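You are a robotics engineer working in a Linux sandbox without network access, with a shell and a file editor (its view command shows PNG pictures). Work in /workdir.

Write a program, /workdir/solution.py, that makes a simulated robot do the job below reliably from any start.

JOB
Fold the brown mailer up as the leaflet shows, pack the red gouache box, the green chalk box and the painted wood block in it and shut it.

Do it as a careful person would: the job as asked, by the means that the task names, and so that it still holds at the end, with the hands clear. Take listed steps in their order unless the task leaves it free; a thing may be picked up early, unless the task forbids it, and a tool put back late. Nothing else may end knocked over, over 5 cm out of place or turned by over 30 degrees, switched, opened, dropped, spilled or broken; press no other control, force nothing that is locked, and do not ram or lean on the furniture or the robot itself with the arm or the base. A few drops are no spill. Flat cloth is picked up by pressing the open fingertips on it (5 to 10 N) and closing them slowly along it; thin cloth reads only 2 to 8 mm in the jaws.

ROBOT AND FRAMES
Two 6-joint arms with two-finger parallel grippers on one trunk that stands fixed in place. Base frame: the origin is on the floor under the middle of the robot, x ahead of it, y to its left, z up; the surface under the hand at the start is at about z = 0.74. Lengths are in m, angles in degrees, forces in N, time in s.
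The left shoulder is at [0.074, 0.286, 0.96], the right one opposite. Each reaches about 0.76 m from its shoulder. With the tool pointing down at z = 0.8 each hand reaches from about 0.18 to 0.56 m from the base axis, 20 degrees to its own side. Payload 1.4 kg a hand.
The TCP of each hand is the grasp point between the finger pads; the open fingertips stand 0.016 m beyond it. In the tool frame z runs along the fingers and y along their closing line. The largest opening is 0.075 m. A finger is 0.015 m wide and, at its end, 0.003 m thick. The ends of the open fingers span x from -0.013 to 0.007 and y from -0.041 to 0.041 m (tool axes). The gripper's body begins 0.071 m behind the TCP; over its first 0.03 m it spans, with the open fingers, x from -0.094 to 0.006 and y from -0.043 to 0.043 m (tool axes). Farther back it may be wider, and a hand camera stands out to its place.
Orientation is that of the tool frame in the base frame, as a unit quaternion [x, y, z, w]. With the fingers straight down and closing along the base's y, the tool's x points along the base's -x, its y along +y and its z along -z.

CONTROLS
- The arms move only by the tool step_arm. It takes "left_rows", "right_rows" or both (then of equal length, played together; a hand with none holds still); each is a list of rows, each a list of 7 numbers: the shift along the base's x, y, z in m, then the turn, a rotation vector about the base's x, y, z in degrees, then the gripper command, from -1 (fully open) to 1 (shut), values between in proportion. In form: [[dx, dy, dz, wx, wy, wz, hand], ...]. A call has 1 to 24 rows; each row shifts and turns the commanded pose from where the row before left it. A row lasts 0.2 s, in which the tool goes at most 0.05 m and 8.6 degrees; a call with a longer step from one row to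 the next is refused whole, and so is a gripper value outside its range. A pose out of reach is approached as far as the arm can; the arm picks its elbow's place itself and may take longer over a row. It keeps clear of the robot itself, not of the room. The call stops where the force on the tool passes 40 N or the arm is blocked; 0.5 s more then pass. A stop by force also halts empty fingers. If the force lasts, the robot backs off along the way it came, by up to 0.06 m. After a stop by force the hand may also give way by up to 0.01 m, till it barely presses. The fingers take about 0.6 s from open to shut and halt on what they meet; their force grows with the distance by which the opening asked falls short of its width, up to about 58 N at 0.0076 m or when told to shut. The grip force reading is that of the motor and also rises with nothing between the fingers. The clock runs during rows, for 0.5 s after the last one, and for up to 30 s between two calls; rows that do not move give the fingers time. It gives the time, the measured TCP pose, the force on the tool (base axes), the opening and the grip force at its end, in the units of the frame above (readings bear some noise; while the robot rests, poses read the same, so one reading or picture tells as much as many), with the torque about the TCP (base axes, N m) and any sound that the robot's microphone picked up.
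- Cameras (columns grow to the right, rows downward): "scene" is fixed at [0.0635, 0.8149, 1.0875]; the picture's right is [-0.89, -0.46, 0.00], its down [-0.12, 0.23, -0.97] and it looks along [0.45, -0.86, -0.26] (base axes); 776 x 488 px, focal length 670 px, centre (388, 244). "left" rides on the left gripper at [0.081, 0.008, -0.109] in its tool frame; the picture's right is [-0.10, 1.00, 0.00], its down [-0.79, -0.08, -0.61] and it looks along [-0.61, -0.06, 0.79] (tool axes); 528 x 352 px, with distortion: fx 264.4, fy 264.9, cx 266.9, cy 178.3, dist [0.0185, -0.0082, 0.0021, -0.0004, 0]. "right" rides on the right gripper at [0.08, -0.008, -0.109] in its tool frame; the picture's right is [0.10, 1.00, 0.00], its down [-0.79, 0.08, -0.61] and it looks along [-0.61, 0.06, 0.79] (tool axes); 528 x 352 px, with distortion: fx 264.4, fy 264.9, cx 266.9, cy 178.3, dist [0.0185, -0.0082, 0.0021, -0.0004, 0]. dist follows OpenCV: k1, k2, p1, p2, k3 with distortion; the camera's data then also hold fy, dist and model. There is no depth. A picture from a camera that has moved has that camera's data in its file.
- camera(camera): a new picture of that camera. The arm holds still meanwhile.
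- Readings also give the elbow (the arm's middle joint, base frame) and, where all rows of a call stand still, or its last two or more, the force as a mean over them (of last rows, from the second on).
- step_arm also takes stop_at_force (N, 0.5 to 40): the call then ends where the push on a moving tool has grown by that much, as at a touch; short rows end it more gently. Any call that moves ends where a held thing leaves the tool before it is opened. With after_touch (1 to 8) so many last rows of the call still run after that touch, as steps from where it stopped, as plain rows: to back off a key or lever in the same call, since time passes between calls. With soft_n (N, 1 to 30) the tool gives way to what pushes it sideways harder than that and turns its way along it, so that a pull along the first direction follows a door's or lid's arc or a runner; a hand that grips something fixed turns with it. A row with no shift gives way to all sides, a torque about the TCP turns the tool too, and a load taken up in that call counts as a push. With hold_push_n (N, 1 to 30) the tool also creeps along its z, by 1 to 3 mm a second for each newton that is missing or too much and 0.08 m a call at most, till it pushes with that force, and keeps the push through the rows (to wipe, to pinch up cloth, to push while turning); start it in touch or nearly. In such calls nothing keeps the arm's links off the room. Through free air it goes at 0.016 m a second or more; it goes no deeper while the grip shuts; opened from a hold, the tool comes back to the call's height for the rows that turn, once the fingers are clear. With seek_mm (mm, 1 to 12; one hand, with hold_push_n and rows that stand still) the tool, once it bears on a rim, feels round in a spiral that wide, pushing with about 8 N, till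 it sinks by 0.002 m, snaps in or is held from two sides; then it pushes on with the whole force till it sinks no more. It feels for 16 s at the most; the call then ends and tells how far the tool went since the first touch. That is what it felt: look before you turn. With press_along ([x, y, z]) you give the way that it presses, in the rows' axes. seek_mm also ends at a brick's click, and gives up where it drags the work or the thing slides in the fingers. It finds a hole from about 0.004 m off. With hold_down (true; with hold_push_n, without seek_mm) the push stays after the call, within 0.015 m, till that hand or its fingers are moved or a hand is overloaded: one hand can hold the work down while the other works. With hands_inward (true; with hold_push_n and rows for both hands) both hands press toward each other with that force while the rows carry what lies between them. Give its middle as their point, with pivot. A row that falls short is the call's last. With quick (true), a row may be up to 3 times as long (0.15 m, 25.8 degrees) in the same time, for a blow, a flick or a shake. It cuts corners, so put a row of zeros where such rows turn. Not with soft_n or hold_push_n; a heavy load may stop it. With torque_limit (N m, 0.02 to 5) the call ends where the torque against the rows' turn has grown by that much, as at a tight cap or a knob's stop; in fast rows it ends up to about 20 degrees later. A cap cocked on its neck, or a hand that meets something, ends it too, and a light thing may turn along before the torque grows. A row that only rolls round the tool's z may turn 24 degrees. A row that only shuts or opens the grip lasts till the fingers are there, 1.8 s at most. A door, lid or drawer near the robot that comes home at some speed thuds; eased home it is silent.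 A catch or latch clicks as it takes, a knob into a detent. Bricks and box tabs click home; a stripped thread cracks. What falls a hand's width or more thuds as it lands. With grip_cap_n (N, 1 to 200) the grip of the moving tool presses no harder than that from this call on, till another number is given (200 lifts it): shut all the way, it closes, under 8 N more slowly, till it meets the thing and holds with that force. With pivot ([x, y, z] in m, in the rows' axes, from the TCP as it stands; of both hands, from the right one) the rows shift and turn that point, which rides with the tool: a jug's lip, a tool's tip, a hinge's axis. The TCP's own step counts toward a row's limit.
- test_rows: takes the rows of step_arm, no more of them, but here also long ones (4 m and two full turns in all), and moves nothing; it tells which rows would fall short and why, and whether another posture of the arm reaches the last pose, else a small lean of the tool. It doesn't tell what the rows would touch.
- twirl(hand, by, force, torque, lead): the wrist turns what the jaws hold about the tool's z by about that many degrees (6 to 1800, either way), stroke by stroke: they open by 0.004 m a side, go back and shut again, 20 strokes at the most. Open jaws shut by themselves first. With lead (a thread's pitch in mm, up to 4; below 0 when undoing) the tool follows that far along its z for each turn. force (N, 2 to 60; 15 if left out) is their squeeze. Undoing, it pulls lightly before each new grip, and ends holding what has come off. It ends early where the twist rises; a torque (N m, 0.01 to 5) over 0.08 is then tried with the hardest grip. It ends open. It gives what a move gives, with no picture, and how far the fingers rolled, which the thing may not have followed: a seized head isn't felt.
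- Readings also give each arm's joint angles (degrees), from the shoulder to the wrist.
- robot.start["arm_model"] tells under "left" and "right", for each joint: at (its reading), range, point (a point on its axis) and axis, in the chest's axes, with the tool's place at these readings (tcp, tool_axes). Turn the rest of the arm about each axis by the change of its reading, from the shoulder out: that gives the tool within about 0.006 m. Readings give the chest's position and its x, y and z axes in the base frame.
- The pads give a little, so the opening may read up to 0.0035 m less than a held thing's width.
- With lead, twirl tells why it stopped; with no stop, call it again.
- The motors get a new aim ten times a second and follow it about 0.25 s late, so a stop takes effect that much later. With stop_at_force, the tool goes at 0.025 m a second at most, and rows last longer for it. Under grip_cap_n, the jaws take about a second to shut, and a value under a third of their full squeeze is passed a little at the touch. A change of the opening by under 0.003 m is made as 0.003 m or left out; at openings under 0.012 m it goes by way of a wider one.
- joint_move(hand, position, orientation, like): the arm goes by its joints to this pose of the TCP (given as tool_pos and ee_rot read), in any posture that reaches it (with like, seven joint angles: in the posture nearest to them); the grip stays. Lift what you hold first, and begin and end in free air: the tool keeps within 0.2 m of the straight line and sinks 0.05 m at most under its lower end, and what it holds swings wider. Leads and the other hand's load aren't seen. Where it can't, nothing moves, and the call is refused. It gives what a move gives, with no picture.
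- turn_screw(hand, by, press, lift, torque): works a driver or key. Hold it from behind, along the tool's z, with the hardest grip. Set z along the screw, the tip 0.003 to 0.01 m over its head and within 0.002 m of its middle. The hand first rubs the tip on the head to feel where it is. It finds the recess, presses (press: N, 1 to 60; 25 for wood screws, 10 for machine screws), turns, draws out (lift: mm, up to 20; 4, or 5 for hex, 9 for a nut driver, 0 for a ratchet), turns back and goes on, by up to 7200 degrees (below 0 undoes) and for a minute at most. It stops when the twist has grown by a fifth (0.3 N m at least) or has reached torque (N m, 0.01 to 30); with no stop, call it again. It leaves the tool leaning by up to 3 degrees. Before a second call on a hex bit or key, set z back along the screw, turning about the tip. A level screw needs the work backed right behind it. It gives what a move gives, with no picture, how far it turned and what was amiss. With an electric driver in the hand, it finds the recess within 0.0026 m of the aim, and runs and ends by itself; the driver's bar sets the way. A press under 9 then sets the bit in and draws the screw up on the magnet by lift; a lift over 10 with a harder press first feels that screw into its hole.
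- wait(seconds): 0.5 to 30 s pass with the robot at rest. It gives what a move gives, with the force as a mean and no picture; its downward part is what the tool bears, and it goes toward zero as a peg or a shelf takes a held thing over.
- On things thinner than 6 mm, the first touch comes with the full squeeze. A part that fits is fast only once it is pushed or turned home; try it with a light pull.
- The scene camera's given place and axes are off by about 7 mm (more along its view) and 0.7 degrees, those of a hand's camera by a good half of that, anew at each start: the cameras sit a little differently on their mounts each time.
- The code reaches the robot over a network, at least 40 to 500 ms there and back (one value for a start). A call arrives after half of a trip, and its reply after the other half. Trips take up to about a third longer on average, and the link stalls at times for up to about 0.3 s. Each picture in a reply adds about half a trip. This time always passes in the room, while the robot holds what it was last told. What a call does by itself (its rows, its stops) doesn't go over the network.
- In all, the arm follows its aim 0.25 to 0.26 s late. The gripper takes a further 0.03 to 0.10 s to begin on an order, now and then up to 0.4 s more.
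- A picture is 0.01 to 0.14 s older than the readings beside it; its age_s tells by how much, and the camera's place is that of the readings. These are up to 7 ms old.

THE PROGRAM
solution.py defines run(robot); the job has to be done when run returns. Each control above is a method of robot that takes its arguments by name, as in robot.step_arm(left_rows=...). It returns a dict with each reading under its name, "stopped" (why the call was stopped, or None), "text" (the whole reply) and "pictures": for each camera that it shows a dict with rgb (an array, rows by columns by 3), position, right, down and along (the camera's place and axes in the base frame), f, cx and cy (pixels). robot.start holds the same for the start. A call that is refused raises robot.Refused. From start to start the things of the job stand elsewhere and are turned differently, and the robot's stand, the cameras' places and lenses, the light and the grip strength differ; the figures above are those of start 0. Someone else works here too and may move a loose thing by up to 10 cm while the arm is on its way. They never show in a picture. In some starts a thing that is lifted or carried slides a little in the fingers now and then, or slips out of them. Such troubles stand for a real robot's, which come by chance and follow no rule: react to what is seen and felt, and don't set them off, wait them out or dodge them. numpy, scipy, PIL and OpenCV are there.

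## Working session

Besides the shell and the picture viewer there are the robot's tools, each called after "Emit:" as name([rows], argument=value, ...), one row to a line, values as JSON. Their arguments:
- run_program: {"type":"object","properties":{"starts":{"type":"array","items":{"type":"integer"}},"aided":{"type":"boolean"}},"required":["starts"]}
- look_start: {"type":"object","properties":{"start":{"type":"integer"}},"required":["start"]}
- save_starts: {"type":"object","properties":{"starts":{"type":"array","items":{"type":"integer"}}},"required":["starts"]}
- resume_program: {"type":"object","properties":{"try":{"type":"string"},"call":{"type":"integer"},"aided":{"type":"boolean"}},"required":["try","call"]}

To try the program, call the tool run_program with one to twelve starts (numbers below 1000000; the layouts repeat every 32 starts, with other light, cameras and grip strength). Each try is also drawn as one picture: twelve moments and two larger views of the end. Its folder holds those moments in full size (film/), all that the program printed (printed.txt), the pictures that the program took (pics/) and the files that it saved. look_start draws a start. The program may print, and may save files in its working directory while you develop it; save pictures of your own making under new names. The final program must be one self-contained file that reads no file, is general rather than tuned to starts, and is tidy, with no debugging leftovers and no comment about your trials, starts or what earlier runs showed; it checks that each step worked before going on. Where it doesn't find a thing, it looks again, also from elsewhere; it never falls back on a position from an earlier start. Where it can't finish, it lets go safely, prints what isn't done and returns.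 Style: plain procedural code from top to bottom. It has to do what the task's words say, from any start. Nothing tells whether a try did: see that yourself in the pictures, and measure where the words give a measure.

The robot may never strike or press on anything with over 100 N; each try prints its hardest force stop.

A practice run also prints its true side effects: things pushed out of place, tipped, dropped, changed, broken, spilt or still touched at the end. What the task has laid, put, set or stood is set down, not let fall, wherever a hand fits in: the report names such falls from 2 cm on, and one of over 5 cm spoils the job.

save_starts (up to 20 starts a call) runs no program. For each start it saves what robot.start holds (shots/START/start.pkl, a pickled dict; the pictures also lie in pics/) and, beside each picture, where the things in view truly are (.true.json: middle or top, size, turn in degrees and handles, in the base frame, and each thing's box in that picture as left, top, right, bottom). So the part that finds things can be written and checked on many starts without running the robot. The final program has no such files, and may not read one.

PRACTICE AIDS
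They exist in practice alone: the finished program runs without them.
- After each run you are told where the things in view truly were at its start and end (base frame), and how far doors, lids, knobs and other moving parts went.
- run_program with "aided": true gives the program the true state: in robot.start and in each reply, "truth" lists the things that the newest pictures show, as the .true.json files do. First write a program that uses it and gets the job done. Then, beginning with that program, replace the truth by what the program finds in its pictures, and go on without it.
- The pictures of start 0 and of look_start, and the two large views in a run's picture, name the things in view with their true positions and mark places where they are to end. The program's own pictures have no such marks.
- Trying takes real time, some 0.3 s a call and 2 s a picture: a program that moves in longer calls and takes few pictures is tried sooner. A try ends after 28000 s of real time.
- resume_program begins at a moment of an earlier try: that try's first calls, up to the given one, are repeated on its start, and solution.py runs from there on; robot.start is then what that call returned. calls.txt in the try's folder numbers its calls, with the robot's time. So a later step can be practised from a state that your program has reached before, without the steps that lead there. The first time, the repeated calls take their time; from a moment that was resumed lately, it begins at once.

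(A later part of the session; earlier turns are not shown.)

```bash
cd /workdir && ls && wc -l *.py
```

```text
__pycache__
acts.py
avg.py
cal1.py
cal2.py
cal3.py
cal_obs.pkl
col.py
dev.py
env.py
fing.py
fing2.py
fit0.py
geo.py
k1.py
kin0.py
last
loc.py
motion.py
pics
rect.py
runs
sheet.py
shots
sim.py
solution.py
start0
states
t1.py
t2.py
v
vision.py
   62 acts.py
   22 avg.py
   37 cal1.py
   31 cal2.py
   34 cal3.py
   11 col.py
  144 dev.py
   16 env.py
   18 fing.py
   41 fing2.py
   46 fit0.py
   18 geo.py
   14 k1.py
   15 kin0.py
   49 loc.py
  171 motion.py
   19 rect.py
   12 sheet.py
  224 sim.py
   22 solution.py
   14 t1.py
    5 t2.py
  119 vision.py
 1144 total
```

```bash
cd /workdir && cat motion.py acts.py
```

```text
import numpy as np
from scipy.spatial.transform import Rotation

HANDS = {1: 'left', -1: 'right'}       # a hand is named by the sign of y on its side
TABLE = 740.0
FINGER_TIP = 16.0
OPEN = 75.0
LIMITS = np.array([[-148, 173], [-88, 118], [2, 175], [-88, 88], [2, 178], [-118, 118.0]])
STIFFNESS = np.array([80, 80, 80, 10, 10, 10.0])
FRICTION_LAG = np.array([0.3, 1.45, 1.0, 1.7, 1.5, 1.8])
FLANGE = np.array([[0, 0, 1.0], [0, 1, 0], [-1, 0, 0]])
DOWN = np.diag([-1.0, 1, -1])
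state = {}


class Trouble(Exception):
    pass


def sin(angle):
    return np.sin(np.radians(angle))


def cos(angle):
    return np.cos(np.radians(angle))


def rot_x(angle):
    c, s = cos(angle), sin(angle)
    return np.array([[1, 0, 0], [0, c, -s], [0, s, c]])


def rot_y(angle):
    c, s = cos(angle), sin(angle)
    return np.array([[c, 0, s], [0, 1, 0], [-s, 0, c]])


def rot_z(angle):
    c, s = cos(angle), sin(angle)
    return np.array([[c, -s, 0], [s, c, 0], [0, 0, 1]])


def turn_vector(rot):
    return Rotation.from_matrix(rot).as_rotvec(degrees=True)


def turn_matrix(vector):
    return Rotation.from_rotvec(vector, degrees=True).as_matrix()


def wrap(angle, period=360):
    return (angle + period / 2) % period - period / 2


def forward(hand, q):
    rot = rot_z(-hand * q[0])
    pos = np.array([60, 300 * hand, 960.0]) + rot @ [20, 0, 0]
    rot = rot @ rot_y(q[1])
    pos = pos + rot @ [0, 0, 264]
    rot = rot @ rot_y(q[2] - 90)
    pos = pos + rot @ [245, 0, 60]
    rot = rot @ rot_y(q[3])
    pos = pos + rot @ [74, 0, 0]
    rot = rot @ rot_z(hand * (q[4] - 90)) @ rot_x(-hand * q[5])
    return pos + rot @ [166.3, 0, -44], rot @ FLANGE


def inverse(hand, pos, rot):
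    wrist = pos - 166.3 * rot[:, 2] - 44 * rot[:, 0] - [60, 300 * hand, 960]
    azimuth = np.degrees(np.arctan2(wrist[1], wrist[0]))
    m = rot_z(-azimuth) @ rot @ FLANGE.T
    pitch, yaw, roll = np.degrees([np.arctan2(-m[2, 0], m[0, 0]), np.arcsin(m[1, 0]), np.arctan2(-m[1, 2], m[1, 1])])
    out, up = np.hypot(wrist[0], wrist[1]) - 20 - 74 * cos(pitch), wrist[2] + 74 * sin(pitch)
    span, forearm = np.hypot(out, up), np.hypot(245, 60)
    rise = np.arctan2(up, out) + np.arccos(min(1, (264 ** 2 + span ** 2 - forearm ** 2) / (528 * span)))
    dip = np.degrees(np.arctan2(60, 245) - np.arctan2(up - 264 * np.sin(rise), out - 264 * np.cos(rise)))
    rise = np.degrees(rise)
    q = np.array([-hand * azimuth, 90 - rise, dip + rise, pitch - dip, 90 + hand * yaw, -hand * roll])
    return q, min((q - LIMITS[:, 0]).min(), (LIMITS[:, 1] - q).min(), 264 + forearm - span)


def tip_of(hand, q):
    pos, rot = forward(hand, q)
    return pos + FINGER_TIP * rot[:, 2], rot


def reading(hand, name):
    return np.array(state['reply'][HANDS[hand] + '_' + name])


def read_pose(hand):
    return 1000 * reading(hand, 'tool_pos'), Rotation.from_quat(reading(hand, 'ee_rot')).as_matrix()


def read_joints(hand):
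    return inverse(hand, *read_pose(hand))[0]


def read_tip(hand):
    return tip_of(hand, read_joints(hand) + state[hand]['offsets'])


def read_gap(hand):
    return 1000 * float(reading(hand, 'finger_gap'))


def start_from_readings(hand):
    arm = state[hand]
    at, rot = read_tip(hand)
    arm.update(command=read_pose(hand), joints=read_joints(hand), heading=np.zeros(6))
    arm['aim'] = dict(at=at, rot=rot, gap=arm['aim']['gap'] if 'aim' in arm else read_gap(hand), push=np.zeros(3))


def path(hand, keys):
    points = [state[hand]['aim']]
    for key in keys:
        first = points[-1]
        last = {name: np.asarray(key.get(name, first[name]), float) for name in first}
        turn = turn_vector(last['rot'] @ first['rot'].T)
        rows = int(np.ceil(max(np.linalg.norm(last['at'] - first['at']) / key.get('step', 35), np.linalg.norm(turn) / 7,
                               abs(last['gap'] - first['gap']) / 25, key.get('rows', 1))))
        for t in np.arange(1, rows + 1) / rows:
            point = {name: first[name] + t * (last[name] - first[name]) for name in ('at', 'gap', 'push')}
            points.append(dict(point, rot=turn_matrix(t * turn) @ first['rot']))
    return points[1:]


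def command_for(hand, point):
    arm = state[hand]
    q, margin = inverse(hand, point['at'] - FINGER_TIP * point['rot'][:, 2], point['rot'])
    if margin < 0:
        raise Trouble('a place is out of reach of the %s arm %s %s %s' % (HANDS[hand], point['at'].round(), q.round(), margin))
    state['margin'] = min(state.get('margin', 99), margin)
    levers = np.array([tip_of(hand, q + 0.01 * axis)[0] - tip_of(hand, q)[0] for axis in np.eye(6)]) / np.radians(0.01) / 1000
    q = q - arm['offsets']
    arm['heading'] = np.clip(arm['heading'] + (q - arm['joints']) / 0.25, -1, 1)
    arm['joints'], arm['aim'] = q, point
    return forward(hand, q + FRICTION_LAG * arm['heading'] + np.degrees(levers @ point['push'] / STIFFNESS))


def move_both(keys, **options):
    poses = {}
    for hand in keys:
        arm = state[hand]
        poses[hand] = [(*arm['command'], arm['aim']['gap'])]
        poses[hand] += [(*command_for(hand, point), point['gap']) for point in path(hand, keys[hand])]
        arm['command'] = poses[hand][-1][:2]
    rows = {hand: [] for hand in keys}
    for i in range(1, max(map(len, poses.values()))):
        steps = {}
        for hand, p in poses.items():
            a, b = p[min(i - 1, len(p) - 1)], p[min(i, len(p) - 1)]
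            steps[hand] = (b[0] - a[0]) / 1000, turn_vector(b[1] @ a[1].T), np.clip(1 - 2 * b[2] / OPEN, -1, 1)
        parts = int(max(max(np.linalg.norm(shift) / 0.049, np.linalg.norm(turn) / 8.5) for shift, turn, _ in steps.values())) + 1
        for hand, (shift, turn, grip) in steps.items():
            rows[hand] += [np.r_[shift / parts, turn / parts, grip].tolist()] * parts
    for i in range(0, len(rows[hand]), 24):
        reply = state['robot'].step_arm(**{HANDS[h] + '_rows': rows[h][i:i + 24] for h in rows}, **options)
        state['reply'] = reply
        if reply['stopped'] or 'out of reach' in reply['text']:
            for hand in keys:
                start_from_readings(hand)
            raise Trouble('a move was cut short: ' + reply['text'])


def move(hand, *keys, **options):
    move_both({hand: keys}, **options)


def pause(seconds):
    state['reply'] = state['robot'].wait(seconds=seconds)
from motion import *
def note(tag, hand=None): pass

def place(hand, ahead, out, up):
    """Point given from the middle of the base panel: away from the robot, towards the hand's side, above the table."""
    x, y, yaw = state['box']
    return np.array([x, y, TABLE]) + rot_z(wrap(yaw, 90)) @ [ahead, hand * out, up]

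def facing(hand, lean, pitch=0, spin=0):
    """Tool axes: body leaning out to the hand's side by lean and back to the robot by pitch; spin turns the camera inwards."""
    return rot_z(wrap(state['box'][2], 90)) @ rot_x(-hand * lean) @ rot_y(-pitch) @ rot_z(hand * spin) @ DOWN

def key(hand, ahead, out, up, lean, pitch=0, spin=0, gap=0, finger=0, push=(0, 0, 0), **pace):
    """finger 1: the point is the tip of the outer finger, -1: of the inner one. push: ahead, out, up."""
    rot = facing(hand, lean, pitch, spin)
    at = place(hand, ahead, out, up) - finger * hand * max(gap, 0) / 2 * rot[:, 1]
    return dict(at=at, rot=rot, gap=gap, push=place(hand, *push) - place(hand, 0, 0, 0), **pace)

def rise(hand, up=150):
    at = state[hand]['aim']['at']
    return [dict(push=np.zeros(3), at=at + [0, 0, 6]), dict(at=[at[0], at[1], max(TABLE + up, at[2] + 6)])]

def hold(hand, ahead, out, lean, pitch=0, force=12, over=110):
    k = lambda up, **kw: key(hand, ahead, out, up, lean, pitch, **kw)
    return [k(over), k(25), k(13, rows=2), k(3, step=3), k(3, push=(0, 0, -force), rows=3)]

def lift_edge(hand, ahead, hinge, length, first=32, second=50):
    edge = hinge + length
    k = lambda out, up, **kw: key(hand, ahead, out, up, 15, gap=38, finger=1, **kw)
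    arc = lambda a, r, f=0, **kw: k(hinge + r * cos(a), r * sin(a), push=(0, -f * cos(a), -f * sin(a)), **kw)
    move(hand, k(edge + 10, 60), k(edge + 10, 20), k(edge + 10, 9, rows=2), k(edge + 10, 0, step=3), k(edge + 10, 0, push=(0, 0, -3), rows=2),
         k(edge, 0, push=(0, 0, -3), step=3), k(edge, 0, push=(0, -6, -3), rows=3))
    note('push', hand)
    move(hand, arc(0, length, 6), arc(4, length, 6), *[arc(a, length, 6) for a in np.linspace(10, first, 4)])
    note('first', hand)
    move(hand, arc(first, length + 8, rows=2), k(edge + 10, length * sin(first)), k(edge + 10, 9), k(edge + 10, 0, step=3, push=(0, 0, -1)))
    note('back', hand)
    move(hand, k(edge - 6, 0, step=4, push=(0, 0, -1)), arc(15, length - 8, rows=2), arc(30, length - 10, rows=2), arc(second, length - 12, rows=2))
    note('second', hand)
    move(hand, arc(second - 15, length + 5), k(edge + 20, 35))
    note('set', hand)

def front_wall(hand, angle=143):
    move(-hand, *hold(-hand, 10, 40, 40)); note('hold', -hand)
    lift_edge(hand, 25, 56.5, 68.5)
    arc = lambda a, lean, r=52, **kw: key(hand, 10, 56.5 + r * cos(a) + 3 * sin(a), 1.5 + r * sin(a) - 3 * cos(a), lean, **kw)
    move(hand, key(hand, 10, 145, 25, 45), key(hand, 10, 140, 9, 45), arc(12, 45, 58, rows=2), *[arc(a, min(45, 45 - (a - 80) * .4)) for a in np.linspace(25, angle, 9)])
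    note('over', hand); pause(6); note('dwell')
    move(hand, *[arc(a, 30) for a in np.linspace(angle, 70, 4)[1:]], key(hand, 10, 110, 110, 30)); note('free', hand)
    move(-hand, *rise(-hand, 120))

def back_wall(hand, angle=140):
    move(-hand, *hold(-hand, 0, 18, 22, over=120)); note('hold', -hand)
    lift_edge(hand, 0, 235.3, 63.7, second=58)
    k = lambda out, up, lean=50, **kw: key(hand, -20, out, up, lean, **kw)
    arc = lambda a, lean, r=52, **kw: k(56.5 + r * cos(a) + 3 * sin(a), 1.5 + r * sin(a) - 3 * cos(a), lean, **kw)
    move(hand, k(315, 25, 45), k(310, 9, 45), k(283, 8, 45, step=12), k(268, 25, step=12), k(245, 60, step=15), k(215, 80, step=15)); note('up', hand)
    move(hand, k(170, 75, step=15), k(130, 58, step=15), arc(45, 50, step=15)); note('in', hand)
    move(hand, *[arc(a, 50 - max(a - 80, 0) * .3) for a in np.linspace(55, angle, 8)])
    note('over', hand); pause(6); note('dwell')
    move(hand, *[arc(a, 55) for a in np.linspace(angle, 70, 4)[1:]], k(150, 40, 60), k(260, 60, 60), k(300, 120, 30)); note('free', hand)
    move(-hand, *rise(-hand, 120))
```

```bash
cd /workdir && cat vision.py loc.py t2.py
```

```text
import cv2
from scipy.ndimage import map_coordinates
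from scipy.optimize import least_squares
from motion import *

CARD = 3.0
HALF_OUTLINE = [(11, -125.2), (90, -125.2), (90, -123), (118, -121), (141, -107), (141, -62), (141, -57.7), (163, -57.7), (163.5, -53.7),
                (235, -50.6), (235, -40), (237.5, -38), (237.5, -20), (235, -18), (235, 18), (237.5, 20), (237.5, 38), (235, 40), (235, 50.6),
                (163.5, 53.7), (163, 57.7), (141, 57.7), (141, 62), (141, 107), (118, 121), (100, 122.3), (99.5, 132.7), (109, 138.3), (118.3, 146.2), (130.4, 159.3),
                (142, 175.5), (142, 208), (84, 228.5), (82, 235), (77, 236), (77, 277), (74.5, 288), (66, 296), (55, 299)]
OUTLINE = np.array(HALF_OUTLINE + [(-u, v) for u, v in HALF_OUTLINE[::-1]])
FINGER = np.array([(6.5, 6.5, -9), (6.5, 3.0, 16), (6.5, 0.5, 16), (-5, 0.5, 16), (-19, 1.1, 4)])


def picture_from(hand, shot):
    pos, rot = read_pose(hand)
    axes = np.array([shot['right'], shot['down'], shot['along']]).T
    arm = state[hand]
    arm.setdefault('mount', (rot.T @ (1000 * np.array(shot['position']) - pos), turn_matrix(turn_vector(rot.T @ axes))))
    rgb = cv2.GaussianBlur(shot['rgb'].astype(np.float32), (0, 0), 0.7)
    warmth = (rgb[..., 0] - rgb[..., 1]) / (rgb.sum(2) + 20)
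    if 'table_warmth' not in arm:
        lit = warmth[rgb.mean(2) > 70]
        arm['table_warmth'] = np.median(lit[lit < np.percentile(lit, 8) + 0.04])
    return dict(hand=hand, joints=read_joints(hand), gap=read_gap(hand), heading=arm['heading'].copy(), rgb=rgb,
                warmth=(warmth - arm['table_warmth']) / 0.105,
                lens=(shot['f'], shot.get('fy', shot['f']), shot['cx'], shot['cy'], *shot.get('dist', [0] * 5)))


def take_picture(hand):
    return picture_from(hand, state['robot'].camera(camera=HANDS[hand])['pictures'][HANDS[hand]])


def project(camera, points):
    pos, axes, (fx, fy, cx, cy, k1, k2, p1, p2, _) = camera
    local = (points - pos) @ axes
    depth = np.maximum(local[..., 2], 1)
    x, y = local[..., 0] / depth, local[..., 1] / depth
    r = np.minimum(x * x + y * y, 2.5)
    bend = 1 + k1 * r + k2 * r * r
    x, y = x * bend + 2 * p1 * x * y + p2 * (r + 2 * x * x), y * bend + p1 * (r + 2 * y * y) + 2 * p2 * x * y
    return np.stack([fx * x + cx, fy * y + cy], -1)


def along_edges(corners, spacing, shortest=0):
    points, directions = [], []
    for a, b in zip(corners, corners[1:]):
        length = np.linalg.norm(b - a)
        if length > shortest:
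            count = max(1, int(length / spacing))
            points += [a + (b - a) * (i + 0.5) / count for i in range(count)]
            directions += [(b - a) / length] * count
    return np.array(points), np.array(directions)


def across(camera, points, directions, outward):
    """Pixels of points on edges, and there the picture's unit normals to the edges."""
    pixels = project(camera, points)
    normals = (project(camera, points + directions) - pixels)[:, ::-1] * [1, -1]
    normals /= np.linalg.norm(normals, axis=1, keepdims=True) + 1e-9
    return pixels, normals * np.sign(((project(camera, points + outward) - pixels) * normals).sum(1, keepdims=True))


def profiles(image, pixels, normals, reach):
    grid = pixels[:, None] + np.arange(-reach - 3, reach + 3.1, 0.5)[:, None] * normals[:, None]
    return map_coordinates(image, [grid[..., 1], grid[..., 0]], order=1, cval=np.nan)


def steepest(values, allowed, reach):
    """Place and height of the steepest allowed rise in each profile."""
    rise = np.nan_to_num(values[:, 8:-4] - values[:, 4:-8])
    best = (rise * allowed).argmax(1).clip(1, rise.shape[1] - 2)
    rows = np.arange(len(best))
    a, b, c = rise[rows, best - 1], rise[rows, best], rise[rows, best + 1]
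    return (best + np.clip((c - a) / (2 * (2 * b - a - c) + 1e-9), -1, 1)) / 2 - reach, b * allowed[rows, best]


def mounted(mount, change):
    return mount[0] + change[3:6], turn_matrix(change[:3]) @ mount[1]


def finger_edges(gap, shape=FINGER):
    parts = []
    for side in (1, -1):
        points, directions = along_edges((shape + [0, gap / 2, 0]) * [1, side, 1], 2.5)
        middle = np.array([0, side * (gap / 2 + 3), -15])
        parts.append((points, directions, (points - middle) / 20))
    return [np.vstack(part) for part in zip(*parts)]


def find_finger_edges(picture, mount, reach, shape=FINGER):
    points, directions, outward = finger_edges(picture['gap'], shape)
    pixels, normals = across((*mount, picture['lens']), points, directions, outward)
    values = profiles(picture['rgb'].mean(2), pixels, normals, reach)
    shift, height = steepest(values, (values[:, :-12] < 85) & (values[:, 12:] > 1.6 * values[:, :-12]), reach)
    return points, pixels + shift[:, None] * normals, normals, height > 15


def on_table(pose, points, up=0):
    return np.c_[points[:, :2], np.zeros(len(points))] @ rot_z(pose[2]).T + [pose[0], pose[1], TABLE + up]


def blank_edges():
    points, directions = along_edges(np.c_[np.vstack([OUTLINE, OUTLINE[:1]]), np.zeros(len(OUTLINE) + 1)], 5, shortest=10)
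    keep = np.abs(points[:, 1] - 126) + np.abs(np.abs(points[:, 0]) - 100) > 16
    keep &= (np.abs(points[:, 0]) > 15) | (points[:, 1] > 0)
    return points[keep], directions[keep], np.cross(directions[keep], [0, 0, 1])


def find_blank_edges(picture, camera, pose, reach):
    points, directions, outward = blank_edges()
    turn = rot_z(pose[2]).T
    hidden_side = ((camera[0] - on_table(pose, points)) * (outward @ turn)).sum(1) < 0
    points = points + np.outer(hidden_side, [0, 0, CARD])
    pixels, normals = across(camera, points @ turn + [pose[0], pose[1], TABLE], directions @ turn, outward @ turn)
    values = -profiles(picture['warmth'], pixels, normals, reach)
    shift, height = steepest(values, (values[:, :-12] < -0.65) & (values[:, 12:] > -0.35), reach)
    found = height > 0.3
    return points[found], (pixels + shift[:, None] * normals)[found], normals[found]
"""run acts on the local stand-in"""
import os,time,pickle,copy,numpy as np
np.set_printoptions(precision=1,suppress=True,linewidth=200)
from sim import Sim
import motion,acts
from motion import *
SH={'front wall':'F','back wall':'B','lid':'Lid','tuck flap':'T','left ':'l','right ':'r','front ear':'fe','back ear':'be','outer wall':'O','wall top':'t','inner wall':'I','lid wing':'W'}
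def short(n):
    n=n[13:]
    for a,b in SH.items():
        if n==a or (a not in('lid',) and a in n): n=n.replace(a,b)
    return n
def truth(): return state['reply'].get('truth') or []
def box_truth():
    for t in truth():
        if t['name']=='brown mailer': return np.array([t['centre'][0]*1000,t['centre'][1]*1000,t['yaw']])
def note(tag,hand=None):
    o='%5.1f %-7s'%(state['reply']['time'],tag); Rb=rot_z(wrap(state['box'][2],90))
    if hand:
        p,R=read_tip(hand); a=state[hand]['aim']; m=np.array([1,hand,1])
        o+=' %s e%s w%s F%s g%.0f'%(HANDS[hand][0],((p-a['at'])@Rb*m).round().astype(int),turn_vector(R@a['rot'].T).round().astype(int),(reading(hand,'contact_force')@Rb*m).round().astype(int),read_gap(hand))
    o+=' '+' '.join('%s%d'%(short(t['name'])+'=',round(t['now'])) for t in truth() if abs(t.get('now',0))>1.5)
    b=box_truth()
    if b is not None and np.abs(b-state['box']).max()>1.5: o+=' box%s'%(b-state['box']).round().astype(int)
    for t in truth():
        if t['name']=='brown mailer' and t['tilt']: o+=' tilt%d'%t['tilt']
    if state.get('margin',99)<8: o+=' margin%d'%state['margin']
    state['margin']=99
    for l in state['reply']['text'].split('\n'):
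        if 'sound' in l or 'heard' in l: o+=' '+l
    r=state['robot']
    if isinstance(r,Sim):
        t=r.touch; r.touch={}; g={}
        for (a,b),f in t.items():
            if f>.05 and (not hand or a.startswith(HANDS[hand]) or 'finger' not in a or b not in('base',)):
                k=a[0]+a.split()[-1].replace('finger','f').split('.')[0]+'|'+short(' '*13+b); g[k]=max(g.get(k,0),f)
        o+='  {'+' '.join('%s %.1f'%x for x in g.items())+'}'
    print(o)
acts.note=note
def begin(s,exact=True):
    state.clear(); state.update(robot=s,reply=s.start)
    for h in HANDS: state[h]=dict(offsets=s.off[HANDS[h]].copy() if exact else np.zeros(6)); start_from_readings(h)
    state['box']=box_truth()
def save(name):
    s=state['robot']; pickle.dump((s.snapshot(),s.vis,{k:v for k,v in state.items() if k!='robot'}),open('/workdir/states/'+name,'wb'))
def load(name):
    snap,vis,st=pickle.load(open('/workdir/states/'+name,'rb')); s=Sim.__new__(Sim); s.__dict__.update(snap); s.vis=vis; s.film=[]; s.hook=None; s.filmdt=None
    state.clear(); state.update(st,robot=s); return s
FAR=[(.33,-.45,0),(.5,-.45,0),(.45,.52,0)]
from loc import *
s=Sim(15,mailer=(.40,-.08,0),items=FAR,render=False); begin(s); t0=time.time()
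acts.front_wall(-1); s.record(.2)
acts.back_wall(1); save('walls'); print(time.time()-t0)
s.sheet(az=180,el=15,dist=.75,at=(.4,.02,.86),t0=s.film0+17)
```

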